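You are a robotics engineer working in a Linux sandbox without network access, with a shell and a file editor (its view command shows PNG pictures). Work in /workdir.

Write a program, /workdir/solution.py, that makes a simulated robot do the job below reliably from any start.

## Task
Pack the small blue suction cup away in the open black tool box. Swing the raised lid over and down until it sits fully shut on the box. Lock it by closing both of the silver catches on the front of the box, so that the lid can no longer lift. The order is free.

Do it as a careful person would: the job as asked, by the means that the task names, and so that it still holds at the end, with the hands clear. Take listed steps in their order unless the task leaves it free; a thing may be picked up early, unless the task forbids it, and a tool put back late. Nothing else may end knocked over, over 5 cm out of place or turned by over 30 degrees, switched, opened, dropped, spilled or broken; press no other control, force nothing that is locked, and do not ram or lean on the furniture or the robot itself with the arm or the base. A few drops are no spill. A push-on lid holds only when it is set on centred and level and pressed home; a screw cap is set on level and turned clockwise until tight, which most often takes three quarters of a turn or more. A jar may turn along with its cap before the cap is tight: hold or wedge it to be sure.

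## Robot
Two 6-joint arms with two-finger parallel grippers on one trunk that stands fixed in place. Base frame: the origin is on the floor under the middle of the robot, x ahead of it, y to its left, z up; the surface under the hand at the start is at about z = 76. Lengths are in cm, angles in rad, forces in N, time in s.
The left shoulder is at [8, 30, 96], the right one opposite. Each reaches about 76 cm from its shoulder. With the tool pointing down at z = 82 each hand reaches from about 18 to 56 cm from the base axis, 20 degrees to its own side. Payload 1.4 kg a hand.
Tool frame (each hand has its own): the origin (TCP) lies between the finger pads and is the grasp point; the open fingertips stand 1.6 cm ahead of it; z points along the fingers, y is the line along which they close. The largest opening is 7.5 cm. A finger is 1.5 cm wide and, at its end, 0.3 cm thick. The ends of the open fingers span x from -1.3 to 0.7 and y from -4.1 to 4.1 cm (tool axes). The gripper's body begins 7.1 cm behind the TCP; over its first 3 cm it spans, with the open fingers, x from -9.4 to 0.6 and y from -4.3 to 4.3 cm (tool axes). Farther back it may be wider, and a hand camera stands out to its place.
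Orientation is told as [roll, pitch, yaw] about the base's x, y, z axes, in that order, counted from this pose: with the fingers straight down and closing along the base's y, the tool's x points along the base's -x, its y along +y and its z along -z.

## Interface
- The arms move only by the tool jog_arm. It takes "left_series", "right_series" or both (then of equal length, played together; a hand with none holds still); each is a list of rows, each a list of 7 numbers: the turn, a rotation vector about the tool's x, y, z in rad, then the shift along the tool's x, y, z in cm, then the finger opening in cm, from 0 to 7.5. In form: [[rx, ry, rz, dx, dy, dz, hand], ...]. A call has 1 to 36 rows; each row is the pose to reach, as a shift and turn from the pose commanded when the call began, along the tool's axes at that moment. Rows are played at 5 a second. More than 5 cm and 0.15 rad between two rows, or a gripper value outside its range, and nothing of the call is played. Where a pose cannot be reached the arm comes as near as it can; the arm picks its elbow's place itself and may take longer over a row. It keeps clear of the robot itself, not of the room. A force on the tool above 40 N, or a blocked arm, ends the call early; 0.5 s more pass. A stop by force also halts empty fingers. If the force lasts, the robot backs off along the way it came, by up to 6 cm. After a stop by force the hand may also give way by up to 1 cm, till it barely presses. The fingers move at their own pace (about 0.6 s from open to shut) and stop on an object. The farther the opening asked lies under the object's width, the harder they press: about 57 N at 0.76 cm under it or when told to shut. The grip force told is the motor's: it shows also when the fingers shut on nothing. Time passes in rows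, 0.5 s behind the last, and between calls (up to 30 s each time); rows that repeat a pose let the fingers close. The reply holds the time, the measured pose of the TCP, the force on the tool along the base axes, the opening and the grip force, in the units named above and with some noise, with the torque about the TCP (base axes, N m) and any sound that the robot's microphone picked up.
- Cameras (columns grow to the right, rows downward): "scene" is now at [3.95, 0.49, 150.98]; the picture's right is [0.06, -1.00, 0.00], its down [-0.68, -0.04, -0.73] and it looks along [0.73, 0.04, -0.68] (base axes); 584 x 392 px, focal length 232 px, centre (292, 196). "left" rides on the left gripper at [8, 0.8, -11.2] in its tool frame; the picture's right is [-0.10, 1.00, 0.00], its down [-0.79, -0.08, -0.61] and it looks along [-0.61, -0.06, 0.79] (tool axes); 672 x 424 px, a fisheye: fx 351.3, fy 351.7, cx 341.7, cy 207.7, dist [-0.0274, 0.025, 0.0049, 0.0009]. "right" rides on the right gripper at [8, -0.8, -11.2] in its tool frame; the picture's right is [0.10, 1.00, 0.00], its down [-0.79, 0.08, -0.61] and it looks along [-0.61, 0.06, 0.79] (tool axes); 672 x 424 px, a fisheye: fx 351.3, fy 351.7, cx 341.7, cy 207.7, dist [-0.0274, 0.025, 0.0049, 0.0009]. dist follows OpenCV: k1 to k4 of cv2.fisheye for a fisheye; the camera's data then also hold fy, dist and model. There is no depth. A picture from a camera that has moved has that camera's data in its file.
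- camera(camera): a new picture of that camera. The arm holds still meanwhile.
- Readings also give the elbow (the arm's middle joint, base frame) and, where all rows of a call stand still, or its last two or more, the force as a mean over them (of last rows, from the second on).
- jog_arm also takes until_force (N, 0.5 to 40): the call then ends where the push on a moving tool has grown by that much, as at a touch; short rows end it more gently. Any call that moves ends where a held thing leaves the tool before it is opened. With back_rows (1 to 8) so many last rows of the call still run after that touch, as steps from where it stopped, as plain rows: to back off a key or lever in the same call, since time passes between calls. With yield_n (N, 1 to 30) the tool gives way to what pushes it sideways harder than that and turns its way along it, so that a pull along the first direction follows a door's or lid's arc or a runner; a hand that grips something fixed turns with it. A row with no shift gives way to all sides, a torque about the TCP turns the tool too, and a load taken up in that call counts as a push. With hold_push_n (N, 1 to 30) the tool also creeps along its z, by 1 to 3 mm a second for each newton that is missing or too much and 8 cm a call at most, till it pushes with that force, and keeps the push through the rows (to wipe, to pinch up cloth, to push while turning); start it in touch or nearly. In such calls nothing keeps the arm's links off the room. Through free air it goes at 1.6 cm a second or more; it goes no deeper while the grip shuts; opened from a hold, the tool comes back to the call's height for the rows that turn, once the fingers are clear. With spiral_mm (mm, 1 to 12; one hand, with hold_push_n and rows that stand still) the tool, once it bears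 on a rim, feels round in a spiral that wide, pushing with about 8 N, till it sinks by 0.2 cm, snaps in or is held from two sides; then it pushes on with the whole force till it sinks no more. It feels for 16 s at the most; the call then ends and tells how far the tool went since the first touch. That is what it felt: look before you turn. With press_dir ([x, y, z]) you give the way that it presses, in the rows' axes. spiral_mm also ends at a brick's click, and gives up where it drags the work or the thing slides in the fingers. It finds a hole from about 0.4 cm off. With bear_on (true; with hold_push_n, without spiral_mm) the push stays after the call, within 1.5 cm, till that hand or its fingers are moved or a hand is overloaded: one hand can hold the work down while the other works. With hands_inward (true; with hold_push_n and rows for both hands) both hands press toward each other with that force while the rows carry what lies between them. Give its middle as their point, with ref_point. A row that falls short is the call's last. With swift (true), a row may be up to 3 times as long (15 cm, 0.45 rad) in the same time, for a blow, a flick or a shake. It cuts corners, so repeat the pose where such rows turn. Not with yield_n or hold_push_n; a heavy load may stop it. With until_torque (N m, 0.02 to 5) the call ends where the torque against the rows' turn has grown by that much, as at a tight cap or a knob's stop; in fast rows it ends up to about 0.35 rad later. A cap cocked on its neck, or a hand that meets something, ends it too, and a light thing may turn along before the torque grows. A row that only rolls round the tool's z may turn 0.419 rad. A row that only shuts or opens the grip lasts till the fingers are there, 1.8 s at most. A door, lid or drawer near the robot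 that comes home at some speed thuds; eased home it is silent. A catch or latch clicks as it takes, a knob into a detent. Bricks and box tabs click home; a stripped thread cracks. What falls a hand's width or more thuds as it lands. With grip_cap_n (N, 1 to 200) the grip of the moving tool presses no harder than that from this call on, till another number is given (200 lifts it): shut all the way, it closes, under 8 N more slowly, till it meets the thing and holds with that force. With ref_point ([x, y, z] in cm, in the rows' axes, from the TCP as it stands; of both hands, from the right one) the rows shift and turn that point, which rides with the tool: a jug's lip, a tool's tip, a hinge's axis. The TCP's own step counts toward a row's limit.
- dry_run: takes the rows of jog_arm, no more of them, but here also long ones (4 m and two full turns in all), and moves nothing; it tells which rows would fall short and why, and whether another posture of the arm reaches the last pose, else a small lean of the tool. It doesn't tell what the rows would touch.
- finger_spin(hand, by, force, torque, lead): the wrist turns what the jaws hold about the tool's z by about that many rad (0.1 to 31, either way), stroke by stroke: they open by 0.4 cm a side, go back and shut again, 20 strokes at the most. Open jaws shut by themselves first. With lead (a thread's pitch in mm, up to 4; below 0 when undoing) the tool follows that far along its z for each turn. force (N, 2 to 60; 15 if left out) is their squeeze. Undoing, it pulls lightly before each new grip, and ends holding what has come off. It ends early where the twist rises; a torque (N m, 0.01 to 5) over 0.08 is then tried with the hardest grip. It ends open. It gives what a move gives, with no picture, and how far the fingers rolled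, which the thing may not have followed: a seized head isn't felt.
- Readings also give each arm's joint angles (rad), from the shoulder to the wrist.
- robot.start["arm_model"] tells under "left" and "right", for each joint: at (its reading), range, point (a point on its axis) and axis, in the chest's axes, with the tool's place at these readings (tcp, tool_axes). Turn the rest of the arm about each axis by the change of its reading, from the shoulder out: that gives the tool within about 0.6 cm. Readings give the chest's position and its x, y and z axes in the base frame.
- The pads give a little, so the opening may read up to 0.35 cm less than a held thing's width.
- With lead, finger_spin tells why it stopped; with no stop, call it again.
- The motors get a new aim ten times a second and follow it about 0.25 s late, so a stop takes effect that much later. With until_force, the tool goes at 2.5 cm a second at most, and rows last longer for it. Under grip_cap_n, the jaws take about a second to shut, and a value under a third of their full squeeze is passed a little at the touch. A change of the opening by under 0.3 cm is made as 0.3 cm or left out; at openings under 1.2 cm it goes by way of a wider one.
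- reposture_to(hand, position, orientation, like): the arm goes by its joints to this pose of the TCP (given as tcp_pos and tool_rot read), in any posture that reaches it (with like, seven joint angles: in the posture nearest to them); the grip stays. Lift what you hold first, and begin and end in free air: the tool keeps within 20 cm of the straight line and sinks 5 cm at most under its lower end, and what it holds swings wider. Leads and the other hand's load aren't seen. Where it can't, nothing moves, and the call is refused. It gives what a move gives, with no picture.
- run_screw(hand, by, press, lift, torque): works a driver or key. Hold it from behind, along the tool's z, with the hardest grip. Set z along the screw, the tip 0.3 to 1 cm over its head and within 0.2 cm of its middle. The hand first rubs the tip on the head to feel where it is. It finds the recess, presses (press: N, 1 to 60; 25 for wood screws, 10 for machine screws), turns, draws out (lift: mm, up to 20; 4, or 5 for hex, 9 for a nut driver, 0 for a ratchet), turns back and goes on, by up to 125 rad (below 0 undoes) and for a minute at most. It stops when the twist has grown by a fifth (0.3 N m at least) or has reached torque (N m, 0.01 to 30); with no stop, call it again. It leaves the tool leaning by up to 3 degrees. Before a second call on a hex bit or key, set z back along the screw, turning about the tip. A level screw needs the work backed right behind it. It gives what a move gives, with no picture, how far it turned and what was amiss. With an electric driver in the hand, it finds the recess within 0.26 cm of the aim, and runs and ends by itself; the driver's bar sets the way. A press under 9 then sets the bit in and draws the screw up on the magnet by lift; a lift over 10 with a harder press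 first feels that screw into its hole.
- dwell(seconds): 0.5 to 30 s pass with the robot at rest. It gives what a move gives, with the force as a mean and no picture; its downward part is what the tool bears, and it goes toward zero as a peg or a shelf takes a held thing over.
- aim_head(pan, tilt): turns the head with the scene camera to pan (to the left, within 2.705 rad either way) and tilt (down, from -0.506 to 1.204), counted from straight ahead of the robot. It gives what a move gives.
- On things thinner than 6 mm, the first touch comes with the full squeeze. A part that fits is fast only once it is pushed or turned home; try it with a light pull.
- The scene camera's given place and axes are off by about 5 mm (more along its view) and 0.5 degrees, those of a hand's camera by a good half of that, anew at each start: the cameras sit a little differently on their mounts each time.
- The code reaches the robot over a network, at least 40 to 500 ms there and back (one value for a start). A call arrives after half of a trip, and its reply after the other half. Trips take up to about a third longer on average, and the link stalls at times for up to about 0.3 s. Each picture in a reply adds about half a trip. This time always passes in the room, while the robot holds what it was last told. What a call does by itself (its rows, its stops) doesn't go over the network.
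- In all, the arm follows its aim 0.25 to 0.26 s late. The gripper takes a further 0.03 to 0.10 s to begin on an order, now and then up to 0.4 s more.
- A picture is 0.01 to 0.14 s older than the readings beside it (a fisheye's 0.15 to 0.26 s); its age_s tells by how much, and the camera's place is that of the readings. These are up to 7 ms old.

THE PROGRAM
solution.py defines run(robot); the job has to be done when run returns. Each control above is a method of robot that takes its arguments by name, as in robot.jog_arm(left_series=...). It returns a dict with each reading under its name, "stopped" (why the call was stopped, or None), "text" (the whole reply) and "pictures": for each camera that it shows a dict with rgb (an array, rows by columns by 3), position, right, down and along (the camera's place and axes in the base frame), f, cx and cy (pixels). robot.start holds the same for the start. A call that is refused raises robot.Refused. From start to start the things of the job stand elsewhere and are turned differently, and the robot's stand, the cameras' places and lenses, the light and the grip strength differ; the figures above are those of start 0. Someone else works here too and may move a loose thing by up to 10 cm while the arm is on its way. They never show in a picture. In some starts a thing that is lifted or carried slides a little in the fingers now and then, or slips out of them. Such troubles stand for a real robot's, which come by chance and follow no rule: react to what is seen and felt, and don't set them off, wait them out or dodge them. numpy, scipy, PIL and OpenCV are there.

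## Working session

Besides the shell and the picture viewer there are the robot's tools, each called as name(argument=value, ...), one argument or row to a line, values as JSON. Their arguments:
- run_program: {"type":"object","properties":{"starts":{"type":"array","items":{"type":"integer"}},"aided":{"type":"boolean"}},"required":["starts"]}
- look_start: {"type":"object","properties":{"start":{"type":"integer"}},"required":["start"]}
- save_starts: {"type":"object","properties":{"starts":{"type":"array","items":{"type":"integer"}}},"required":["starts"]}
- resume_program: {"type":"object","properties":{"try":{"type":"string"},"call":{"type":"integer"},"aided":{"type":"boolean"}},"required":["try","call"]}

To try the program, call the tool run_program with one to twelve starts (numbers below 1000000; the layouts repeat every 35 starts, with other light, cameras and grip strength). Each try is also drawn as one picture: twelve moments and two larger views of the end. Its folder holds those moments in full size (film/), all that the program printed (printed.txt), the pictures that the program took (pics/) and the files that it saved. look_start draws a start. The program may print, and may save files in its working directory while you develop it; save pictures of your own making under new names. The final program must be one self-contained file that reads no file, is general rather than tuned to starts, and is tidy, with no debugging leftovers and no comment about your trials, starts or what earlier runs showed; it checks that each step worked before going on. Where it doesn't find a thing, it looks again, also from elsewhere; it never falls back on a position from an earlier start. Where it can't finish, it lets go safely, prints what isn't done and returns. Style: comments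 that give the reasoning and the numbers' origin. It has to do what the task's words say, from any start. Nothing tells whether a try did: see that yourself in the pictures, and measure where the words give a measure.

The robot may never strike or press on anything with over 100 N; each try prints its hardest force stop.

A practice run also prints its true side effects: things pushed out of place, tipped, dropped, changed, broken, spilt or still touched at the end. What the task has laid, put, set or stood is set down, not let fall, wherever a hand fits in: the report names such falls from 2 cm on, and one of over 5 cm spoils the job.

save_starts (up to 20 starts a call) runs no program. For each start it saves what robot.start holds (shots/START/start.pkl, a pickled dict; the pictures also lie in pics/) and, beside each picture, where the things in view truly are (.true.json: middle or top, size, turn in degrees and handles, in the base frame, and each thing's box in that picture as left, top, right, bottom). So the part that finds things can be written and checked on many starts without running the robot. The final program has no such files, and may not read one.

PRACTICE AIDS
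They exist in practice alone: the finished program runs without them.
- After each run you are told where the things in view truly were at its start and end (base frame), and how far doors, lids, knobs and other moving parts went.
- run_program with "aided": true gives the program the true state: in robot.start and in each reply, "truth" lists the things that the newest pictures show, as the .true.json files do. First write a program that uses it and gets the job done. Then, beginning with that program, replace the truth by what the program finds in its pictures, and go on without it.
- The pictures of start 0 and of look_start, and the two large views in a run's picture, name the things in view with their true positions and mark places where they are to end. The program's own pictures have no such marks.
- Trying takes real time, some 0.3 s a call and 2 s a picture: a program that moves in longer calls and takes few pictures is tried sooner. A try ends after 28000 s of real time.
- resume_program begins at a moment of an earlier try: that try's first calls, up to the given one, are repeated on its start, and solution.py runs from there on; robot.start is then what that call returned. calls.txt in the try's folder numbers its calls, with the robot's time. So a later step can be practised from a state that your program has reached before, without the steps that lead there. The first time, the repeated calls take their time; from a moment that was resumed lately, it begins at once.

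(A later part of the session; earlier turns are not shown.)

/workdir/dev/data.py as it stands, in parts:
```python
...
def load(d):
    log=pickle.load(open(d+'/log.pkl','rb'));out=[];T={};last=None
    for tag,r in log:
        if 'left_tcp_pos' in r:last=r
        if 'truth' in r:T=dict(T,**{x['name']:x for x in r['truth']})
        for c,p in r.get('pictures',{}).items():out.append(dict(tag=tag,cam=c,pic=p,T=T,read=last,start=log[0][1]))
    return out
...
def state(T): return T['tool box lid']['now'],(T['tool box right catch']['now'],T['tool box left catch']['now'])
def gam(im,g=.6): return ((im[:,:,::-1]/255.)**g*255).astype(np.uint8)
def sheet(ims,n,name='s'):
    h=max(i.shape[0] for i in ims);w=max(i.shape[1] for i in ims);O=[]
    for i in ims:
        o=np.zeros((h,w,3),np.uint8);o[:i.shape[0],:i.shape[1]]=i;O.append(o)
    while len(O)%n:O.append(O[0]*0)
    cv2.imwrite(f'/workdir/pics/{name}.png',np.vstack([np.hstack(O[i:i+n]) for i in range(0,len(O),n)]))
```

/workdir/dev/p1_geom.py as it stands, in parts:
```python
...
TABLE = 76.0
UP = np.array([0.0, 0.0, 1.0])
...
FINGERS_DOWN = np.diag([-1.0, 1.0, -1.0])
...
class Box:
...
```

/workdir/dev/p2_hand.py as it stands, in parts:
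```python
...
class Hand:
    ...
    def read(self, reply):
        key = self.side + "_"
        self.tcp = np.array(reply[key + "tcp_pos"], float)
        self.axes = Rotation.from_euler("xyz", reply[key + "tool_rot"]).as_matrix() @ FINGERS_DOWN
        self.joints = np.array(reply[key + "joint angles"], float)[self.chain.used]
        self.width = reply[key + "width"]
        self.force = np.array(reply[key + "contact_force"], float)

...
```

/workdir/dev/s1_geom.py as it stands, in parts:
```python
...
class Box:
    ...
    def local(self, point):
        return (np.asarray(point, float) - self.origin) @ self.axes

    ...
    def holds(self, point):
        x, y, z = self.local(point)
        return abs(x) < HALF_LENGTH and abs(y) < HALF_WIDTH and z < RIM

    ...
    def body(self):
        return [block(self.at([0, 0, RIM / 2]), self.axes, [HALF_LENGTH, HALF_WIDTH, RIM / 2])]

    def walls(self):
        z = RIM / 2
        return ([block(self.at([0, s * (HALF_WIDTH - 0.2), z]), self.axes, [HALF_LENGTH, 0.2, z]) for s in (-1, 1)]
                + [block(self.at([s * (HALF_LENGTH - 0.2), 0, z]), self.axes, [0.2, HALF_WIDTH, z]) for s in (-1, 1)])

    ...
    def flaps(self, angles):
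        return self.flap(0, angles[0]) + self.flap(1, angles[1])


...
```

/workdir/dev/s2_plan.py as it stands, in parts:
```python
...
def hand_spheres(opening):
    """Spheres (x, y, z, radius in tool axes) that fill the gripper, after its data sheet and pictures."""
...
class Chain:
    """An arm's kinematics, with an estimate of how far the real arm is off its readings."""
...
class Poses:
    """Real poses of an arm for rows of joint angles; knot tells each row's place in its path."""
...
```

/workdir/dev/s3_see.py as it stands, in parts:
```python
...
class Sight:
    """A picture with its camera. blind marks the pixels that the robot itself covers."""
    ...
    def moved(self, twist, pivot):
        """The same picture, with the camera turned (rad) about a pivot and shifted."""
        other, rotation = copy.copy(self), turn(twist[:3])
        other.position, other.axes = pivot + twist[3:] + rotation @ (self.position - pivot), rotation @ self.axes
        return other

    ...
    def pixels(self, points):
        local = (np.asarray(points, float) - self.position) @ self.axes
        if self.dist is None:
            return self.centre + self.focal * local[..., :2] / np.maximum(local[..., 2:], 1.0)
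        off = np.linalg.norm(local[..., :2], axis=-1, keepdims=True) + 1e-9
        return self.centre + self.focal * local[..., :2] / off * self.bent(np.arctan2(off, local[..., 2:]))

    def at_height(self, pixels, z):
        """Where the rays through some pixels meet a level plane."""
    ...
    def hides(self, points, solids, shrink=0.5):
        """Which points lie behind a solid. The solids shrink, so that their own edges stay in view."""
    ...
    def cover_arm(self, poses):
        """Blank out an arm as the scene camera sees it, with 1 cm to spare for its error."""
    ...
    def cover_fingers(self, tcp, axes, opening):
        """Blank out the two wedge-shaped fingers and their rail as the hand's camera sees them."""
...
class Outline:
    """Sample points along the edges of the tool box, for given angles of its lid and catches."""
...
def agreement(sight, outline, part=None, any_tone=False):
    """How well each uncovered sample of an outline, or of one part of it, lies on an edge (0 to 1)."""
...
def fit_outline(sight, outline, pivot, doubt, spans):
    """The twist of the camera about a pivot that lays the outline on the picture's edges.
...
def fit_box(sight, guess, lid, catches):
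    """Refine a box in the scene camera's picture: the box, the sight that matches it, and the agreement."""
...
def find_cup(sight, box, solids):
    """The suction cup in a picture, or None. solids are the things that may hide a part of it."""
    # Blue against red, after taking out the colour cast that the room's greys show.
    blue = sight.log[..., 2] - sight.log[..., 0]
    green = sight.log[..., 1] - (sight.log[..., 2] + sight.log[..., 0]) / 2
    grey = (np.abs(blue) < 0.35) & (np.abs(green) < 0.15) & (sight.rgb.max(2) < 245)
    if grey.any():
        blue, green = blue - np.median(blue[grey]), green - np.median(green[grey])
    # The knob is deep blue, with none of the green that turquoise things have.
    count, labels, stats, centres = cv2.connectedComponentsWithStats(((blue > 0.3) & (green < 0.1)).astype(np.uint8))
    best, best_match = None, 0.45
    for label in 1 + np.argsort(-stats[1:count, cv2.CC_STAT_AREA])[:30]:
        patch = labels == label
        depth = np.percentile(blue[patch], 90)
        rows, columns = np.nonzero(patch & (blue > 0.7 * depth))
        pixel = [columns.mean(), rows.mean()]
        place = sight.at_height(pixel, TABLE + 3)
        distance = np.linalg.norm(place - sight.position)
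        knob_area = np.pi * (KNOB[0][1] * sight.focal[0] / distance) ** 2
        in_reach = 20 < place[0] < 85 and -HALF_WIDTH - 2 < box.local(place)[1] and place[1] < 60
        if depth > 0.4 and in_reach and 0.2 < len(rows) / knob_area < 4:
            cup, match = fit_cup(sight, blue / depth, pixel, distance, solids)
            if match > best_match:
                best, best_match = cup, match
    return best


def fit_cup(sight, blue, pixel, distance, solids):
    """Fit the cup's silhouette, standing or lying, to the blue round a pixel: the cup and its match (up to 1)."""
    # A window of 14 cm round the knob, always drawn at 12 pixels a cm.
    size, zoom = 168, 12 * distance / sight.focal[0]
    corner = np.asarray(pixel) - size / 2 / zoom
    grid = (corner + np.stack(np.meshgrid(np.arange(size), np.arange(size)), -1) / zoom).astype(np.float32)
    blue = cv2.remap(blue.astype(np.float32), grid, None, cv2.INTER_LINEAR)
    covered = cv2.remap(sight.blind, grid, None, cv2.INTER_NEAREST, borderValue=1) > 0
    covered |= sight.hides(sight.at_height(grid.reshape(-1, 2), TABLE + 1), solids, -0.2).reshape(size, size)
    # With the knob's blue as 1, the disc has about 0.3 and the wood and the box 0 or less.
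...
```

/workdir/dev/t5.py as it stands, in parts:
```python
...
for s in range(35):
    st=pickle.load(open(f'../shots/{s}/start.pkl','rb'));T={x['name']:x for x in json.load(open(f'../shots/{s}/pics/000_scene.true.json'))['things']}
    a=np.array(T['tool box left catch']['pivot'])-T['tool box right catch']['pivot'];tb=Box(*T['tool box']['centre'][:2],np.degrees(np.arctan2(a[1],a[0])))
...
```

```bash
cd /workdir/dev; cat p2_hand.py e4lib.py e5.py dbg.py show.py data.py
```

```text
class Trouble(Exception):
    pass


class Hand:
    def __init__(self, robot, side):
        self.robot, self.side = robot, side
        self.chain = Chain(robot.start, side)
        self.read(robot.start)
        self.aim = self.tcp, self.axes
        self.opening = min(OPEN, round(self.width, 1))

    def read(self, reply):
        key = self.side + "_"
        self.tcp = np.array(reply[key + "tcp_pos"], float)
        self.axes = Rotation.from_euler("xyz", reply[key + "tool_rot"]).as_matrix() @ FINGERS_DOWN
        self.joints = np.array(reply[key + "joint angles"], float)[self.chain.used]
        self.width = reply[key + "width"]
        self.force = np.array(reply[key + "contact_force"], float)

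    def spheres(self):
        return hand_spheres(self.opening)

    def solids(self):
        p = Poses(self.chain, self.joints[None], np.zeros(1, int), self.spheres())
        return ([block(p.point([-3.5, 0, -7.0])[0], p.axes[0], [5.5, 3 + self.opening / 2, 8.0]),
                 block(p.point([5.0, 0, -11.8])[0], p.axes[0], [5.5, 2.0, 2.0])]
                + [block(c, np.eye(3), [3.3] * 3) for c in p.centres[0, -7:]])

    def poses_along(self, path, pace=0.09):
        path = np.vstack([self.joints, path])
        fine = [np.linspace(a, b, 2 + int(np.abs(b - a).max() / pace))[1:] for a, b in zip(path[:-1], path[1:])]
        return list(zip(*self.chain.frames(np.vstack(fine))[:2]))

    def spaced(self, poses, step):
        out, (tcp, axes) = [], self.aim
        for next_tcp, next_axes in poses:
            swing = turn_of(axes.T @ next_axes)
            count = 1 + int(max(np.linalg.norm(next_tcp - tcp) / step, np.linalg.norm(swing) / 0.14))
            out += [(tcp + (next_tcp - tcp) * k / count, axes @ turn(swing * k / count)) for k in range(1, count + 1)]
            tcp, axes = next_tcp, next_axes
        return out

    def rows(self, poses):
        tcp, axes = self.aim
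        return [[float(v) for v in (*turn_of(axes.T @ a), *(axes.T @ (p - tcp)), self.opening)] for p, a in poses]

    def play(self, poses, **options):
        for k in range(0, len(poses), 36):
            part = poses[k:k + 36]
            reply = self.robot.jog_arm(**{self.side + "_series": self.rows(part)}, **options)
            self.read(reply)
            cut = bool(reply["stopped"]) or "out of reach" in reply["text"]
            self.aim = (self.tcp, self.axes) if cut else part[-1]
            if cut:
                break
        return reply

    def move(self, poses, step=3.0, **options):
        return self.play(self.spaced(poses, step), **options)

    def follow(self, path, step=3.0, **options):
        return self.move(self.poses_along(path), step, **options)

    def route(self, goal, solids):
        count = 14
        def wishes(p):
            return [p.crowding(solids, 4.0), 100 * (p.knot == count - 1)[:, None] * (p.joints - goal)]
        best = None
        line = np.linspace(self.joints, goal, count + 1)[1:]
        bulge = np.sin(np.linspace(0, np.pi, count + 1)[1:])[:, None]
        for detour in ([0, 0, 0, 0, 0, 0], [0, -0.6, 0, 0, 0, 0], [-0.4, -0.4, 0, 0, 0, 0], [0, -0.9, 0.4, 0, 0, 0]):
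            path, cost = optimise(self.chain, line + bulge * detour, self.spheres(), wishes, 12.0, self.joints)
            gaps = Poses(self.chain, path, np.arange(count), self.spheres()).gaps(solids).min(1)
            if best is None or cost < best[0]:
                best = cost, path, gaps
            if gaps.min() >= min(2.0, gaps[0], gaps[-1]):
                break
        self.last_gaps = best[2]
        return best[1]

def best_of(chain, seeds, count, hand, wishes, smooth=3.0):
    return min((optimise(chain, np.tile(s,(count,1)), hand, wishes, smooth) for s in seeds), key=lambda r:r[1])
def plan_push(h, box, angles):
    tg=np.array([box.on_lid(a,[-14,17,LID_DEPTH]) for a in angles]); lid=box.lid(np.minimum(angles,LID_OPEN)); n=box.lid_axes(angles)[:,:,2]
    def wishes(p): return [3*(p.point(TIP)-tg[p.knot]),p.crowding(lid,3,-1),p.crowding(ROOM+box.body()),1.5*(p.z+n[p.knot])]
    return best_of(h.chain,[reach(h.chain,tg[0],tool_axes(40,70,r)) for r in(0,)],len(angles),hand_spheres(0),wishes)
def plan_support(h, box, angles, depth, opening, roll):
    rim=np.array([box.on_lid(a,[0,LID_REACH,0]) for a in angles]); LA=box.lid_axes(angles); lid=box.lid(angles)
    side=np.sign(roll)
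    def wishes(p):
        c=p.point([0,-side*opening/2,1.6]); d=np.einsum('ni,nij->nj',c-rim[p.knot],LA[p.knot]); zl=p.z@box.axes
        # the finger crosses the rim
        along=depth[p.knot]/np.maximum(0.3,np.hypot(zl[:,1],zl[:,2]))
        e=(c-along[:,None]*p.z-rim[p.knot])@box.axes
        want=-np.sin(np.radians(np.minimum(25,angles[p.knot]*0.5)))
        return [4*e[:,1:],e[:,0]-np.clip(e[:,0],-5,4),8*(zl[:,2]-want),4*np.maximum(0,zl[:,1]+0.85),(8*p.x[:,2] if roll else 8*p.y[:,2]),
          p.crowding(box.body()+lid,2.5,-2.5),p.crowding(box.catches([100,100])+TABLE_TOP+ROOM,2.5)]
    return best_of(h.chain,[reach(h.chain,rim[0],tool_axes(-60,75,roll))],len(angles),hand_spheres(opening),wishes)
def plan_catch(h, box, x, others):
    ang=np.array([135,135,120,105,90,75,60,45,30,15,0.]); rad=np.array([6,4,3.5,3.5,3.5,3.5,3.5,3.5,3.5,3.5,3.5])
    tg=np.array([box.on_catch(x,a,[0,0.9,r]) for a,r in zip(ang,rad)]); flap=box.catch(x,np.minimum(ang,100))
    def wishes(p): return [4*(p.point([0,0,1.1])-tg[p.knot]),p.crowding(box.body()+box.lid(0.)+flap,2.5,-.5),p.crowding(others+TABLE_TOP+ROOM,2.5),3*(p.z@box.axes[:,1]+1)]
    Q,c=best_of(h.chain,[reach(h.chain,tg[0],tool_axes(-45,65,r)) for r in(-60,0,60)],len(ang),hand_spheres(0),wishes,8)
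    P=Poses(h.chain,Q,np.arange(len(Q)),hand_spheres(0));print('catch cost',round(c,1),'z',P.z[[0,-1]].round(2).tolist(),'x',P.x[[0,-1]].round(2).tolist(),'gaps',P.gaps(box.body()+box.lid(0.)+TABLE_TOP)[:,P.behind>5].min(1).round(1))
    return Q
def view(robot,h,S,target,axes,inhand,tag):
    def wishes(p): return [p.point(inhand)-target,6*(p.axes-axes).reshape(-1,9),p.crowding(S,4)]
    Q,c=best_of(h.chain,[reach(h.chain,target-axes@inhand,axes)],1,h.spheres(),wishes)
    robot.tag=tag;h.follow(h.route(Q[0],S));robot.dwell(seconds=.5);robot.camera(camera=h.side)
def run(robot):
    robot=Logged(robot);robot.verbose=False
    try:
        L,R=Hand(robot,'left'),Hand(robot,'right');box=true_box(robot.start);cup=[t for t in robot.start['truth'] if t['name']=='suction cup'][0]['centre']
        C=[block(cup,np.eye(3),[2,2,2.2])]
        S=box.body()+box.lid(105.)+box.catches([100,100])+TABLE_TOP+ROOM+C
        robot.aim_head(pan=0.,tilt=.85);robot.camera(camera='scene')
        for (x,hd,ti,ro,ih,op) in((-8,-60,20,0,[-6,0,13],7.5),(0,-45,40,0,[-4,0,17],7.5),(8,-50,45,0,[-4,0,12],7.5),(-11,-70,65,-90,[0,0,10],0),(11,-60,65,-90,[0,0,10],0),(0,-70,65,90,[-3,0,14],7.5),(-11,-20,20,0,[-3,0,9],7.5)):
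            L.opening=op;view(robot,L,S,box.at([x,12,10]),tool_axes(hd,ti,ro),np.array(ih,float),'open')
        pa=np.array([118,105,95,85,78,71,64,57.]);QR,c=plan_push(R,box,pa)
        sa=np.array([62,55,48,40,30,20,12,6,3,1.5,1.5,1.5,1.5]);dp=np.array([2.5]*9+[2,1,-1,-4]);QL,c=plan_support(L,box,sa,dp,OPEN_,ROLL_)
        R.opening=0;robot.tag='R to';R.follow(R.route(QR[0],S))
        L.opening=OPEN_;robot.tag='L to';L.follow(L.route(QL[0],S+R.solids()))
        robot.camera(camera='left');robot.verbose=True
        robot.tag='push';R.follow(QR[1:6],1.0);R.follow(QR[6:7],.5);robot.camera(camera='left');robot.camera(camera='scene')
        robot.tag='low';L.follow(QL[1:3],1.);R.follow(QR[7:8],.5)
        L.follow(QL[3:11],1.)
        robot.camera(camera='left');L.follow(QL[11:],.4);robot.camera(camera='scene');box=true_box(robot.dwell(seconds=.5));robot.verbose=False
        S=box.body()+box.lid(0.)+box.catches([100,100])+TABLE_TOP+ROOM+C+R.solids()
        for (x,hd,ti,ro,ih,op) in((-11,-70,75,-90,[0,0,10],0),(0,-75,75,-90,[-3,0,16],0),(11,-60,75,-90,[0,0,10],0),(11,-60,60,0,[-2,0,12],0),(-11,-80,50,0,[-2,0,10],0),(0,-70,75,90,[-3,0,14],0)):
            L.opening=op;view(robot,L,S,box.at([x,12,11]),tool_axes(hd,ti,ro),np.array(ih,float),'shut')
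    finally: robot.save()
OPEN_,ROLL_=0,-90


import pickle, time
class Logged:
    def __init__(s, robot):
        s._r=robot; s.start=robot.start; s.Refused=robot.Refused; s.log=[('start',robot.start)]; s.tag=''; s.n=0; s.verbose=True
    def __getattr__(s, name):
        f=getattr(s._r,name)
        def call(**kw):
            r=f(**kw); s.n+=1; s.log.append((s.tag,r)); s.last=r
            ex=[l for l in r['text'].split('\n') if l and not l.startswith(('left_','right_','clock','chest','head','left joints','right joints'))]
            t=''
            if 'truth' in r:
                T={x['name']:x for x in r['truth']}
                t=' '.join(str(T[k].get('now',T[k]['centre'])) if k in T else '-' for k in('tool box','suction cup','tool box lid','tool box right catch','tool box left catch'))
            if name=='jog_arm':
                hs=[h for h in('left','right') if h+'_series' in kw]
                m=' '.join(f"{h[0]}{len(kw[h+'_series'])} {r[h+'_tcp_pos']} F{r[h+'_contact_force']} w{r[h+'_width']}" for h in hs)
                if s.verbose or ex or r['stopped']: print(s.n,s.tag,r['clock'],m,t,r['stopped'] or '',ex or '')
            elif s.verbose and name!='camera': print(s.n,s.tag,name,t,ex or '')
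            return r
        return call
    def save(s): pickle.dump(s.log,open('log.pkl','wb'))
def true_box(r):
    T={x['name']:x for x in r['truth']}; c=T['tool box']['centre']
    a=np.array(T['tool box left catch']['pivot'])-T['tool box right catch']['pivot'] if 'tool box left catch' in T and 'tool box right catch' in T else T['tool box lid']['axis']
    return Box([c[0],c[1],TABLE],turn([0,0,np.arctan2(a[1],a[0])]))
import sys,pickle,cv2,numpy as np,glob
# usage: show.py run [indices or tags...] ; montage of the program's pictures
d=glob.glob(f'/workdir/runs/{int(sys.argv[1]):03d}_*')[0]
log=pickle.load(open(d+'/log.pkl','rb'))
P=[(t,c,p) for t,r in log for c,p in r.get('pictures',{}).items()]
print([(i,t,c) for i,(t,c,p) in enumerate(P)])
sel=[int(a) for a in sys.argv[2:]] or range(len(P))
ims=[]
for i in sel:
    t,c,p=P[i];im=((p['rgb'][:,:,::-1]/255.)**0.7*255).astype(np.uint8)
    if c!='scene': im=im[::-1,::-1]
    o=np.zeros((424,672,3),np.uint8);o[:im.shape[0],:im.shape[1]]=im
    cv2.putText(o,f'{i} {t} {c}',(5,20),0,0.6,(0,255,255),2);ims.append(o)
n=2 if len(ims)<=6 else 3
while len(ims)%n: ims.append(ims[0]*0)
cv2.imwrite('/workdir/pics/s.png',np.vstack([np.hstack(ims[i:i+n]) for i in range(0,len(ims),n)]))
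import pickle,glob,numpy as np
def load(d):
    log=pickle.load(open(d+'/log.pkl','rb'));out=[];T={};last=None
    for tag,r in log:
        if 'left_tcp_pos' in r:last=r
        if 'truth' in r:T=dict(T,**{x['name']:x for x in r['truth']})
        for c,p in r.get('pictures',{}).items():out.append(dict(tag=tag,cam=c,pic=p,T=T,read=last,start=log[0][1]))
    return out
def tbox(T):
    c=T['tool box']['centre'];a=np.array(T['tool box left catch']['pivot'])-T['tool box right catch']['pivot']
    return Box([c[0],c[1],TABLE],turn([0,0,np.arctan2(a[1],a[0])]))
def state(T): return T['tool box lid']['now'],(T['tool box right catch']['now'],T['tool box left catch']['now'])
def gam(im,g=.6): return ((im[:,:,::-1]/255.)**g*255).astype(np.uint8)
def sheet(ims,n,name='s'):
    h=max(i.shape[0] for i in ims);w=max(i.shape[1] for i in ims);O=[]
    for i in ims:
        o=np.zeros((h,w,3),np.uint8);o[:i.shape[0],:i.shape[1]]=i;O.append(o)
    while len(O)%n:O.append(O[0]*0)
    cv2.imwrite(f'/workdir/pics/{name}.png',np.vstack([np.hstack(O[i:i+n]) for i in range(0,len(O),n)]))
```

```bash
cd /workdir/dev; export OMP_NUM_THREADS=1; cat > v9.py <<'EOF'
for f in('s1_geom','s2_plan','s3_see'):exec(open(f+'.py').read())
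import json,pickle
from data import gam,sheet
ims=[]
for s in range(35):
    st=pickle.load(open(f'../shots/{s}/start.pkl','rb'));T={x['name']:x for x in json.load(open(f'../shots/{s}/pics/000_scene.true.json'))['things']}
    v=Sight(st['pictures']['scene']);c=np.array(T['suction cup']['centre']);u,w=v.pixels(c).astype(int)
    im=cv2.resize(gam(v.rgb[w-15:w+15,u-15:u+15],.7),None,fx=6,fy=6,interpolation=cv2.INTER_NEAREST);cv2.putText(im,str(s),(3,15),0,.5,(0,255,255),1);ims.append(im)
sheet(ims,7)
print(json.dumps(T,indent=0)[:2500].replace('\n',' '))
EOF
python v9.py; ls ../runs
```

```text
002_start1
004_start0
005_start0
006_start0
007_start8
008_start0
009_start0
009_start10
009_start13
009_start19
009_start33
009_start5Traceback (most recent call last):
  File "/workdir/dev/v9.py", line 9, in <module>
    sheet(ims,7)
    ~~~~~^^^^^^^
  File "/workdir/dev/data.py", line 19, in sheet
    cv2.imwrite(f'/workdir/pics/{name}.png',np.vstack([np.hstack(O[i:i+n]) for i in range(0,len(O),n)]))
    ^^^
NameError: name 'cv2' is not defined
```

View /workdir/pics/s.png

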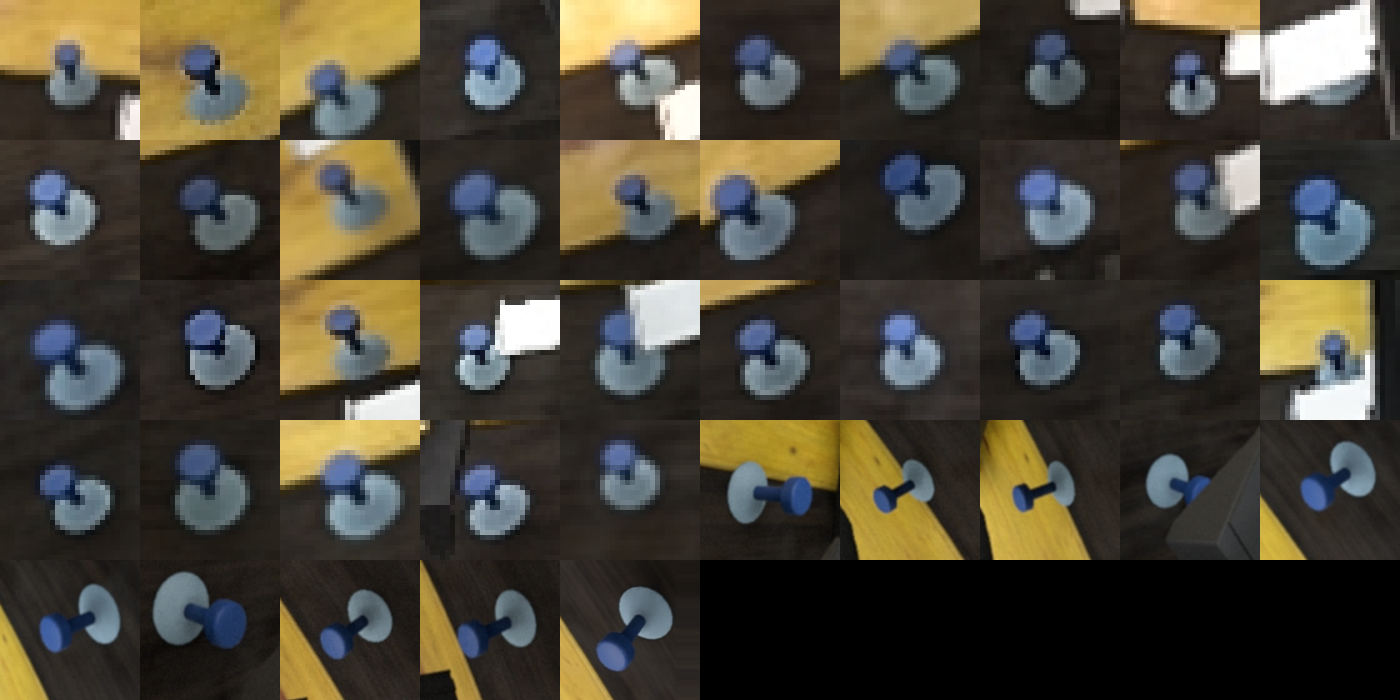

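View /workdir/start0/pics/000_scene.png

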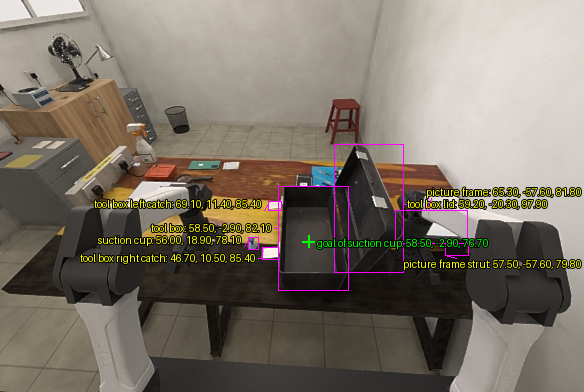

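```bash
cd /workdir/dev; export OMP_NUM_THREADS=1; sed -i '1s/$/,cv2/' data.py; cat > t6.py <<'EOF'
for f in('s1_geom','s2_plan','s3_see'):exec(open(f+'.py').read())
import json,pickle,time,sys,os
np.set_printoptions(suppress=True,linewidth=200,precision=2)
if not os.path.exists('M.pkl'):
  M=[]
  for s in range(35):
    st=pickle.load(open(f'../shots/{s}/start.pkl','rb'));T={x['name']:x for x in json.load(open(f'../shots/{s}/pics/000_scene.true.json'))['things']}
    a=np.array(T['tool box left catch']['pivot'])-T['tool box right catch']['pivot'];tb=Box(*T['tool box']['centre'][:2],np.degrees(np.arctan2(a[1],a[0])))
    v=Sight(st['pictures']['scene'])
    for h in('left','right'):
        ch=Chain(st,h);v.cover_arm(Poses(ch,ch.at,hand_spheres(7.5)))
    b,m,ag=fit_box(v,tb,105.,(100.,100.));M.append((b.__dict__,m.__dict__,T))
  pickle.dump(M,open('M.pkl','wb'))
def mk(C,d):
    o=C.__new__(C);o.__dict__=d;return o
M=[(mk(Box,b),mk(Sight,m),T) for b,m,T in pickle.load(open('M.pkl','rb'))]
if __name__=='__main__':
  for s in (1,12,22,29,0):
    b,sight,T=M[s]
    blue = sight.log[..., 2] - sight.log[..., 0]
    green = sight.log[..., 1] - (sight.log[..., 2] + sight.log[..., 0]) / 2
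    grey = (np.abs(blue) < 0.35) & (np.abs(green) < 0.15) & (sight.rgb.max(2) < 245)
    blue, green = blue - np.median(blue[grey]), green - np.median(green[grey])
    u,w=np.rint(sight.pixels(np.array(T['suction cup']['centre'])+[0,0,1.7])).astype(int)
    print(s);print((np.c_[blue[w-4:w+6,u-4:u+5],green[w-4:w+6,u-4:u+5]]*100).astype(int))
print(T['suction cup'])
EOF
python t6.py
```

```text
1
[[-92 -90 -91 -89 -84 -81 -83 -88 -93  26  26  26  25  23  23  23  24  26]
 [-86 -82 -76 -65 -53 -47 -51 -64 -79  22  20  18  15  12  11  12  15  21]
 [-76 -65 -47 -25  -9  -3 -11 -29 -55  16  12   7   3   0  -1   0   4  13]
 [-61 -39  -8  18  33  38  29   4 -32   9   3  -2  -6  -8  -9  -8  -3   5]
 [-46 -14  21  45  55  57  50  23 -23   5  -2  -7 -10 -11 -11 -10  -7   0]
 [-37  -2  32  52  59  59  53  29 -24   3  -4  -9 -11 -11 -10  -9 -10  -7]
 [-39  -7  26  47  56  60  62  43  -7   4  -3  -8 -10 -10  -9  -8  -9  -5]
 [-49 -24   3  28  54  71  76  48   2   8   2  -5 -10 -12 -10  -7  -5   0]
 [-64 -48 -31 -12  35  61  67  50  16  13   8   1  -7 -13 -12  -6  -1   1]
 [-75 -68 -53 -30   3  31  63  65  39  16  14   9   1  -3  -5   0   3   2]]
12
[[-60 -42 -17   9  27  31  19  -8 -40  13   7   0  -6  -9  -9  -7  -1   7]
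 [-60 -34  -2  29  46  49  38   8 -31  13   5  -4  -9 -11 -10  -9  -5   4]
 [-61 -34   0  31  47  51  44  20 -19  13   4  -4  -9 -10  -9  -9  -6   2]
 [-66 -43 -14  13  32  42  45  30   0  15   7  -1  -6  -8  -9  -9  -7  -1]
 [-76 -60 -39 -17   2  20  35  36  19  19  13   6   0  -4  -6  -8  -7  -2]
 [-87 -77 -61 -42 -21   0  19  34  37  22  19  14   8   3   0  -3  -2   0]
 [-94 -87 -73 -54 -30  -6  13  30  45  25  23  19  13   7   2   0   0   2]
 [-91 -86 -75 -55 -29  -3  15  26  36  25  24  21  15   8   3   1   1   2]
 [-85 -82 -73 -53 -25   1  18  25  28  24  24  21  15   8   3   2   2   2]
 [-81 -80 -73 -54 -26   0  17  25  27  24  24  22  16   9   4   2   2   2]]
22
[[-74 -55 -34 -19 -12 -17 -32 -56 -76  19  13   6   2   0   1   6  14  22]
 [-59 -29   0  19  27  19  -4 -40 -65  13   4  -3  -7  -7  -6   0   9  18]
 [-42  -6  26  44  49  41  12 -32 -55   8  -1  -8 -10 -10  -9  -3   7  15]
 [-35   0  32  48  52  46  18 -34 -53   7  -2  -8 -10 -10  -9  -4   8  14]
 [-42 -13  15  36  47  48  23 -28 -44  10   1  -4  -8  -9 -10  -6   5  11]
 [-55 -36 -17  11  37  51  30  -4 -19  14   8   1  -5  -9 -11  -7   0   5]
 [-68 -55 -41 -20   8  35  40  19   5  19  14   9   3  -2  -6  -4   0   2]
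 [-75 -65 -47 -24   0  28  58  49  26  22  19  13   6   1   0   2   3   2]
 [-74 -64 -43 -16   5  25  53  61  37  22  19  12   6   1   0   3   5   2]
 [-70 -57 -32  -5  13  23  35  41  31  21  17  10   4   1   0   1   3   2]]
29
[[-85 -84 -82 -79 -79 -83 -90 -96 -95  26  26  25  25  25  26  28  31  31]
 [-80 -72 -60 -50 -48 -56 -74 -89 -93  25  21  17  14  14  16  22  29  30]
 [-70 -50 -28 -11  -8 -23 -48 -73 -85  20  14   7   3   2   6  13  22  27]
 [-56 -28   4  26  28   7 -29 -57 -76  15   6   0  -5  -5  -1   7  15  22]
 [-48 -16  21  43  44  22 -18 -46 -65  12   3  -4  -8  -8  -4   4  12  18]
 [-48 -14  29  52  56  39  -4 -34 -50  11   2  -4  -7  -9 -10   0   8  13]
 [-50 -16  38  74  90  64  11 -16 -30  12   5   0  -4  -9 -18  -4   5   9]
 [-48 -23  13  56 100  70  22   3  -6  12   6   1  -1  -3  -9  -2   3   6]
 [-37 -16   5  37  88  79  34  19  15   9   5   1  -2  -9 -15  -4   1   3]
 [-19   1  13  29  59  61  34  25  25   3   1   0   0  -6 -17  -5   0   1]]
0
[[-62 -43 -21  -1   6   0 -19 -41 -60  17  10   2  -2  -5  -3   2  10  17]
 [-54 -29   0  25  35  25   0 -31 -54  13   5  -3  -8  -9  -8  -2   6  15]
 [-51 -24   8  37  48  39  11 -23 -48  12   3  -4  -9 -10  -9  -4   5  13]
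 [-52 -27   4  36  54  48  18 -13 -37  12   4  -3  -8  -9  -8  -3   3  10]
 [-50 -29  -1  33  61  59  26  -1 -22  12   6   0  -5  -7  -6  -2   2   7]
 [-48 -24   0  25  52  56  30  10  -3  13   6   1  -1  -3  -2   0   1   4]
 [-45 -12   8  23  41  49  32  20  12  14   6   2   0   0   1   1   2   2]
 [-16   7  18  24  33  37  30  25  21   7   2   1   1   1   2   2   2   2]
 [  7  18  23  25  27  28  26  25  24   3   1   1   1   1   1   2   2   2]
 [ 11  20  24  25  26  26  25  24  22   1   1   1   2   2   2   2   2   2]]
{'name': 'suction cup', 'centre': [56.0, 18.9, 78.1], 'size': [3.8, 3.8, 4.2], 'yaw': -9.0, 'tilt': 0, 'foot_top_z': [76.0, 80.2], 'box': [248, 237, 258, 249]}
```

```bash
cd /workdir/dev; export OMP_NUM_THREADS=1; python - <<'EOF'
s=open('s3_see.py').read()
a=s.index("    # The knob is deep blue, with none");b=s.index("def fit_cup")
s=s[:a]+'''    # The knob is deep blue, with none of the green that turquoise things have.
    count, labels, stats, _ = cv2.connectedComponentsWithStats(((blue > 0.3) & (green < 0.1)).astype(np.uint8))
    best, best_match = None, 0.45
    for label in 1 + np.argsort(-stats[1:count, cv2.CC_STAT_AREA])[:30]:
        patch = labels == label
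        depth = np.percentile(blue[patch], 90)
        rows, columns = np.nonzero(patch & (blue > 0.65 * depth))
        if depth < 0.4 or np.median(green[rows, columns]) > 0.06:
            continue
        pixel = [columns.mean(), rows.mean()]
        place = sight.at_height(pixel, TABLE + 3)
        distance = np.linalg.norm(place - sight.position)
        knob_area = np.pi * (KNOB[0][1] * sight.focal[0] / distance) ** 2
        # The left hand can get at the inside of the box and at the table in front of it.
        at_hand = box.holds(place) or (box.local(place)[1] > 0 and 20 < place[0] < 82 and place[1] < 55)
        if not (at_hand and 0.2 < len(rows) / knob_area < 4):
            continue
        if knob_area > 100:
            cup, match = fit_cup(sight, blue / depth, pixel, distance, solids)
        else:
            # From afar the cup is a few blurred pixels: a hint where to look, with no shape to fit.
            cup, match = Cup(place + 0.8 * UP), 0.45 + 0.1 * min(depth, 1) * min(len(rows) / knob_area, 1)
        if match > best_match:
            best, best_match = cup, match
    return best


'''+s[b:]
open('s3_see.py','w').write(s)
EOF
cat > t7.py <<'EOF'
from t6 import *
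from data import load,gam,sheet,state
for s,(b,m,T) in enumerate(M):
    c=find_cup(m,b,b.walls()+b.flaps((100,100)));print(s,c and c.knob-T['suction cup']['centre']-[0,0,1.7],end='; ')
print()
import glob
def tbox(T):
    c=T['tool box']['centre'];a=np.array(T['tool box left catch']['pivot'])-T['tool box right catch']['pivot']
    return Box(c[0],c[1],np.degrees(np.arctan2(a[1],a[0])))
ims=[]
for d in sorted(glob.glob('../runs/009_*')):
    ch=None
    for i,D in enumerate(load(d)):
        if D['cam']!='left' or D['tag'] not in('open','shut'):continue
        b=tbox(D['T']);lid,cs=state(D['T']);v=Sight(D['pic']);r=D['read']
        tcp=np.array(r['left_tcp_pos']);ax=Rotation.from_euler('xyz',r['left_tool_rot']).as_matrix()@FINGERS_DOWN
        v.cover_fingers(tcp,ax,r['left_width']);o=Outline(b,float(lid),cs);t=time.time()
        tw=fit_outline(v,o,tcp,np.diag([.045]*3+[.8]*3)**2,(45,20,10,6));m=v.moved(tw,tcp);ag=agreement(m,o);t1=time.time()-t
        c=find_cup(m,b,b.body()+b.flaps(cs));k=np.array(D['T']['suction cup']['centre'])+[0,0,1.7];px=m.pixels(k)
        vis=(px>0).all() and (px<[672,424]).all() and not m.blind[int(px[1]),int(px[0])] and not m.hides(k[None],b.body()+b.flaps(cs))[0]
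        print(d[-3:],i,D['tag'],np.degrees(tw[:3]).round(1),tw[3:].round(1),len(ag),ag.mean().round(2),'vis' if vis else '',(c.knob-k,c.heading,round(np.linalg.norm(k-m.position))) if c else '',round(t1,1),round(time.time()-t,1))
EOF
python t7.py
```

```text
Traceback (most recent call last):
  File "/workdir/dev/t7.py", line 1, in <module>
    from t6 import *
  File "/workdir/dev/t6.py", line 26, in <module>
    print(T['suction cup'])
          ^
NameError: name 'T' is not defined
```

```bash
cd /workdir/dev; export OMP_NUM_THREADS=1; sed -i '$d' t6.py; python t7.py
```

```text
0 [0.41 0.04 0.  ]; 1 [-0.58 -0.09  0.  ]; 2 [-1.06  1.04  0.  ]; 3 [0.26 0.05 0.  ]; 4 [ 0.14 -0.03  0.  ]; 5 [0.22 0.28 0.  ]; 6 [0.31 0.26 0.  ]; 7 [ 0.61 -0.2   0.  ]; 8 [-0.24  0.1   0.  ]; 9 None; 10 [0.59 0.66 0.  ]; 11 [0.54 0.22 0.  ]; 12 [ 0.61 -0.46  0.  ]; 13 [0.37 0.54 0.  ]; 14 [ 0.05 -0.33  0.  ]; 15 [0.05 0.6  0.  ]; 16 [ 1.14 -0.1   0.  ]; 17 [ 0.7  -0.12  0.  ]; 18 [ 0.84 -0.28  0.  ]; 19 [-0.68 -0.12  0.  ]; 20 [0.16 0.26 0.  ]; 21 [0.21 0.18 0.  ]; 22 [ 0.27 -0.15  0.  ]; 23 [-0.47  0.7   0.  ]; 24 [0.61 0.57 0.  ]; 25 [-0.58 -0.12  0.  ]; 26 [-0.1   0.22  0.  ]; 27 [0.12 0.66 0.  ]; 28 [0.56 0.27 0.  ]; 29 [-1.13 -0.11  0.  ]; 30 [-0.34  0.35  0.  ]; 31 [0.69 0.3  0.  ]; 32 [-0.01  0.15  0.  ]; 33 [-0.04  0.49  0.  ]; 34 [1.39 0.55 0.  ]; 
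rt0 4 open [ 1.1 -0.5  1. ] [-0.2  0.9  0.1] 143 0.76 vis (array([-0.13, -0.01, -0.2 ]), None, 31) 0.1 0.2
rt0 5 open [ 0.8 -0.3  1.4] [-0.6  0.6 -0.2] 260 0.77 vis (array([ 1.8 , -0.97, -2.51]), np.float64(320.0), 28) 0.1 0.2
rt0 6 open [0.9 0.2 1.3] [-0.5  0.6 -0.2] 268 0.75   0.1 0.1
rt0 7 open [1.9 0.5 1.2] [-1.   0.6 -0. ] 231 0.75 vis (array([ 0.07,  0.57, -0.27]), None, 29) 0.1 0.2
rt0 8 open [1.1 0.3 2.1] [-0.8  0.3 -0.3] 125 0.8 vis (array([-0.22,  0.11, -0.55]), None, 16) 0.1 0.1
rt0 9 open [0.2 1.  1.1] [0.2 0.4 0.1] 237 0.72 vis (array([-0.22, -0.13, -0.13]), None, 20) 0.1 0.2
rt0 10 open [ 1.2 -1.1  1.1] [-0.6  0.5  0.1] 173 0.68 vis (array([ 0.44,  0.22, -0.68]), None, 33) 0.1 0.2
rt0 16 shut [1.  0.7 1.5] [-0.5  0.  -0.4] 105 0.7 vis (array([-0.13,  0.25, -0.03]), None, 28) 0.1 0.1
rt0 17 shut [1.4 0.8 0.5] [-0.6  0.3 -0.2] 80 0.79 vis (array([ 0.05,  0.24, -0.13]), None, 26) 0.1 0.1
rt0 18 shut [ 0.1  0.6 -0.6] [-0.3  0.5 -0.5] 96 0.77 vis (array([ 0.4 ,  0.45, -0.73]), None, 14) 0.0 0.1
rt0 19 shut [0.1 0.6 1.4] [-0.2  0.9 -0.6] 189 0.72   0.1 0.1
rt0 20 shut [2.9 0.5 0.7] [0.1 0.6 0.1] 203 0.75   0.1 0.1
rt0 21 shut [0.5 0.8 1.2] [0.2 0.3 0.3] 68 0.79 vis (array([-0.15, -0.15, -0.06]), None, 22) 0.1 0.1
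t10 4 open [-0.1 -3.8 -0.4] [-0.  -0.3  0.3] 180 0.73   0.1 0.2
t10 5 open [ 0.9 -3.6 -0.3] [-0.4 -0.1  0.9] 297 0.77   0.2 0.2
t10 6 open [ 1.1 -3.4 -0. ] [-0.4 -0.1  0.8] 261 0.76   0.1 0.2
t10 7 open [ 1.5 -3.9  0.4] [-0.9  0.4  0.3] 229 0.73 vis (array([-0.36,  0.43,  0.11]), None, 22) 0.1 0.2
t10 8 open [ 1.1 -3.9  0.5] [-0.8 -0.   0.2] 118 0.79   0.1 0.1
t10 9 open [ 0.9 -3.9  0.9] [-0.9  0.3  1.2] 251 0.79  (array([0.17, 0.49, 0.44]), None, 23) 0.1 0.2
t10 10 open [-0.4 -3.  -0.8] [-0.4 -0.3  0.6] 200 0.64 vis (array([-0.02,  0.21, -0.2 ]), None, 28) 0.1 0.2
t10 16 shut [ 1.1 -3.7  0.3] [-0.7  0.2  0.3] 107 0.68 vis (array([ 0.17,  0.24, -0.2 ]), None, 21) 0.1 0.1
t10 17 shut [ 3.1 -3.9  1.1] [-0.6 -0.5  0.2] 83 0.78 vis (array([ 0.  , -0.11,  0.16]), None, 19) 0.1 0.1
t10 18 shut [ 0.9 -3.6 -1.2] [-0.5  0.6  0.3] 94 0.74   0.0 0.1
t10 19 shut [-2.  -3.3  1.3] [-0.4  0.5  0.1] 162 0.66   0.1 0.1
t10 20 shut [ 1.6 -4.  -0.1] [ 0.1 -0.1  0.8] 209 0.76   0.1 0.1
t10 21 shut [ 0.7 -3.2 -0.3] [-0.8  0.4  1.4] 69 0.71 vis (array([0.07, 0.69, 0.3 ]), None, 24) 0.1 0.1
t13 4 open [-1.3 -0.6  1.7] [-0.3 -0.  -0.1] 174 0.76   0.1 0.1
t13 5 open [-1.3 -0.4  0.7] [-0.4  0.   0.2] 261 0.8   0.2 0.2
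t13 6 open [-0.9 -0.   0.5] [-0.3  0.   0.3] 261 0.78   0.1 0.2
t13 7 open [-0.2 -0.3  0.4] [-0.7  0.7  0.7] 228 0.76 vis (array([-0.38,  0.79,  0.3 ]), None, 23) 0.1 0.2
t13 8 open [-0.9 -0.6  0.7] [-0.4  0.7  0.4] 107 0.84   0.1 0.1
t13 9 open [-0.8  0.2 -0.1] [-0.6  0.2  0.3] 233 0.74 vis (array([-0.04,  0.1 , -0.1 ]), None, 17) 0.1 0.2
t13 10 open [-1.1 -0.2  1.1] [-0.6  0.1  0.3] 193 0.66 vis (array([-0.57,  0.26,  0.44]), None, 30) 0.1 0.2
t13 16 shut [-1.  -0.2  0.3] [-0.4  0.3  0.5] 105 0.73 vis (array([ 0.09,  0.1 , -0.12]), None, 22) 0.1 0.2
t13 17 shut [-1.  -0.2  0.7] [-0.3  0.4  0.5] 78 0.81 vis (array([-0.18,  0.24,  0.09]), None, 20) 0.1 0.1
t13 18 shut [-0.8  0.3 -1.3] [-0.3  0.8  0.5] 100 0.76   0.1 0.1
t13 19 shut [-3.3  0.2  1.1] [-0.5  0.5 -0.1] 178 0.69   0.1 0.1
t13 20 shut [ 0.9 -0.1  1.1] [-0.2 -0.2  0.6] 206 0.78   0.1 0.1
t13 21 shut [ 0.1  0.3 -0.1] [-0.8 -0.   0.6] 55 0.83 vis (array([-0.13,  0.06,  0.24]), None, 18) 0.1 0.1
t19 4 open [ 1.6 -0.8 -1.3] [0.2 0.4 0.1] 168 0.79   0.1 0.1
t19 5 open [ 2.1 -0.8 -0.5] [-0.1  0.2 -0.1] 256 0.76   0.1 0.2
t19 6 open [ 2.3 -0.4 -0.6] [ 0.1  0.  -0. ] 262 0.77   0.1 0.1
t19 7 open [ 2.5 -0.7 -0.4] [-0.2  0.3 -0.4] 226 0.77 vis (array([-0.13,  0.58,  0.03]), None, 15) 0.1 0.2
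t19 8 open [ 2.1 -0.8  0.6] [-0.1  0.2 -0.6] 118 0.82   0.1 0.1
t19 9 open [ 1.3 -0.5  0.4] [ 0.1 -0.3 -0. ] 242 0.77  (array([-0.37, -0.31, -0.41]), None, 26) 0.1 0.2
t19 10 open [ 1.9 -0.6 -1.2] [-0.   0.4  0.4] 179 0.69   0.1 0.1
t19 16 shut [ 1.7 -0.6  0.4] [ 0.1 -0.1 -0.6] 105 0.71 vis (array([ 0.02,  0.05, -0.2 ]), None, 13) 0.1 0.1
t19 17 shut [ 2.1 -0.2 -0.6] [ 0.1  0.  -0.5] 82 0.78   0.1 0.1
t19 18 shut [ 1.6 -0.5 -0.8] [ 0.3  0.2 -0.6] 94 0.77   0.0 0.1
t19 19 shut [-0.  -0.4  0.9] [-0.   0.5 -0.8] 177 0.71   0.1 0.1
t19 20 shut [ 3.5 -0.8 -0.6] [ 0.2 -0.   0.2] 199 0.78   0.1 0.1
t19 21 shut [ 1.1 -0.6  0.6] [ 0.1 -0.2  0. ] 64 0.81   0.1 0.1
t33 4 open [ 1.8 -1.7 -1. ] [ 0.3  0.6 -0.3] 172 0.78   0.1 0.1
t33 5 open [ 2.3 -1.6 -0.6] [-0.   0.3 -0.4] 265 0.81   0.1 0.2
t33 6 open [ 2.6 -1.3 -0.4] [ 0.1  0.1 -0.3] 256 0.78   0.1 0.1
t33 7 open [ 2.7 -1.8 -0.1] [-0.6 -0.1 -0.7] 223 0.78 vis (array([-0.02,  0.68,  0.03]), None, 22) 0.1 0.2
t33 8 open [ 2.2 -1.8  0.8] [-0.2 -0.3 -0.8] 108 0.84   0.0 0.1
t33 9 open [ 1.9 -1.3  0.5] [ 0.3 -0.4  0.4] 234 0.8 vis (array([-0.15,  0.03, -0.09]), None, 16) 0.1 0.2
t33 10 open [ 2.1 -1.5 -1.2] [-0.1  0.6 -0.1] 189 0.68 vis (array([ 0.05,  0.43, -0.38]), None, 31) 0.1 0.2
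t33 16 shut [ 2.2 -1.7  0.2] [-0.4 -0.4 -0.7] 110 0.72 vis (array([-0.22,  0.45,  0.22]), None, 20) 0.1 0.1
t33 17 shut [ 1.9 -0.7 -1.9] [-0.1  0.1 -0.8] 84 0.81   0.1 0.1
t33 18 shut [ 1.8 -1.7 -0.7] [ 0.  -0.1 -0.7] 94 0.76   0.0 0.1
t33 19 shut [ 1.  -1.4  0.5] [ 0.3  0.2 -0.8] 159 0.76   0.1 0.1
t33 20 shut [ 4.4 -1.8 -0.4] [ 0.3 -0.3 -0.2] 197 0.73   0.1 0.1
t33 21 shut [ 1.5 -1.4  1.1] [ 0.1 -0.5  0.5] 91 0.65 vis (array([-0.42,  0.04, -0.01]), None, 17) 0.1 0.1
rt5 4 open [ 1.7 -2.6 -0.8] [-0.1  0.1  0.3] 163 0.74   0.1 0.1
rt5 5 open [ 1.6 -2.9  0.6] [-0.4 -0.3  0.3] 265 0.77   0.1 0.1
rt5 6 open [ 2.1 -2.3  0.6] [-0.4 -0.5  0.3] 259 0.76   0.1 0.1
rt5 7 open [ 2.8 -2.6  0.4] [-0.7 -0.1  0. ] 230 0.75 vis (array([ 0.07,  0.68, -0.3 ]), None, 18) 0.1 0.2
rt5 8 open [ 2.  -2.5  1.4] [-0.5 -0.3  0.1] 122 0.81   0.1 0.1
rt5 9 open [ 1.8 -2.1  1.5] [-0.5 -0.3  0.5] 242 0.78 vis (array([-0.27, -0.08, -0.2 ]), None, 19) 0.1 0.2
rt5 10 open [ 0.9 -3.   0. ] [-0.3 -0.5  0.3] 188 0.72   0.1 0.1
rt5 16 shut [ 1.6 -2.4  1.3] [-0.4 -0.6 -0.1] 106 0.67 vis (array([-0.04,  0.06, -0.38]), None, 16) 0.1 0.1
rt5 17 shut [ 2.9 -1.7 -2. ] [-0.2  0.2 -0.2] 81 0.79 vis  0.1 0.1
rt5 18 shut [ 1.  -2.7 -0.6] [-0.3 -0.2  0.1] 96 0.79   0.0 0.1
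rt5 19 shut [ 0.2 -2.   1.5] [-0.4 -0.1 -0.3] 178 0.69   0.1 0.1
rt5 20 shut [ 3.9 -2.7  0.1] [-0.2 -0.3  0.2] 199 0.78   0.1 0.1
rt5 21 shut [ 1.4 -2.3  1.9] [-0.6 -0.3  0.5] 63 0.81  (array([-0.17,  0.07,  0.04]), None, 20) 0.1 0.1
```

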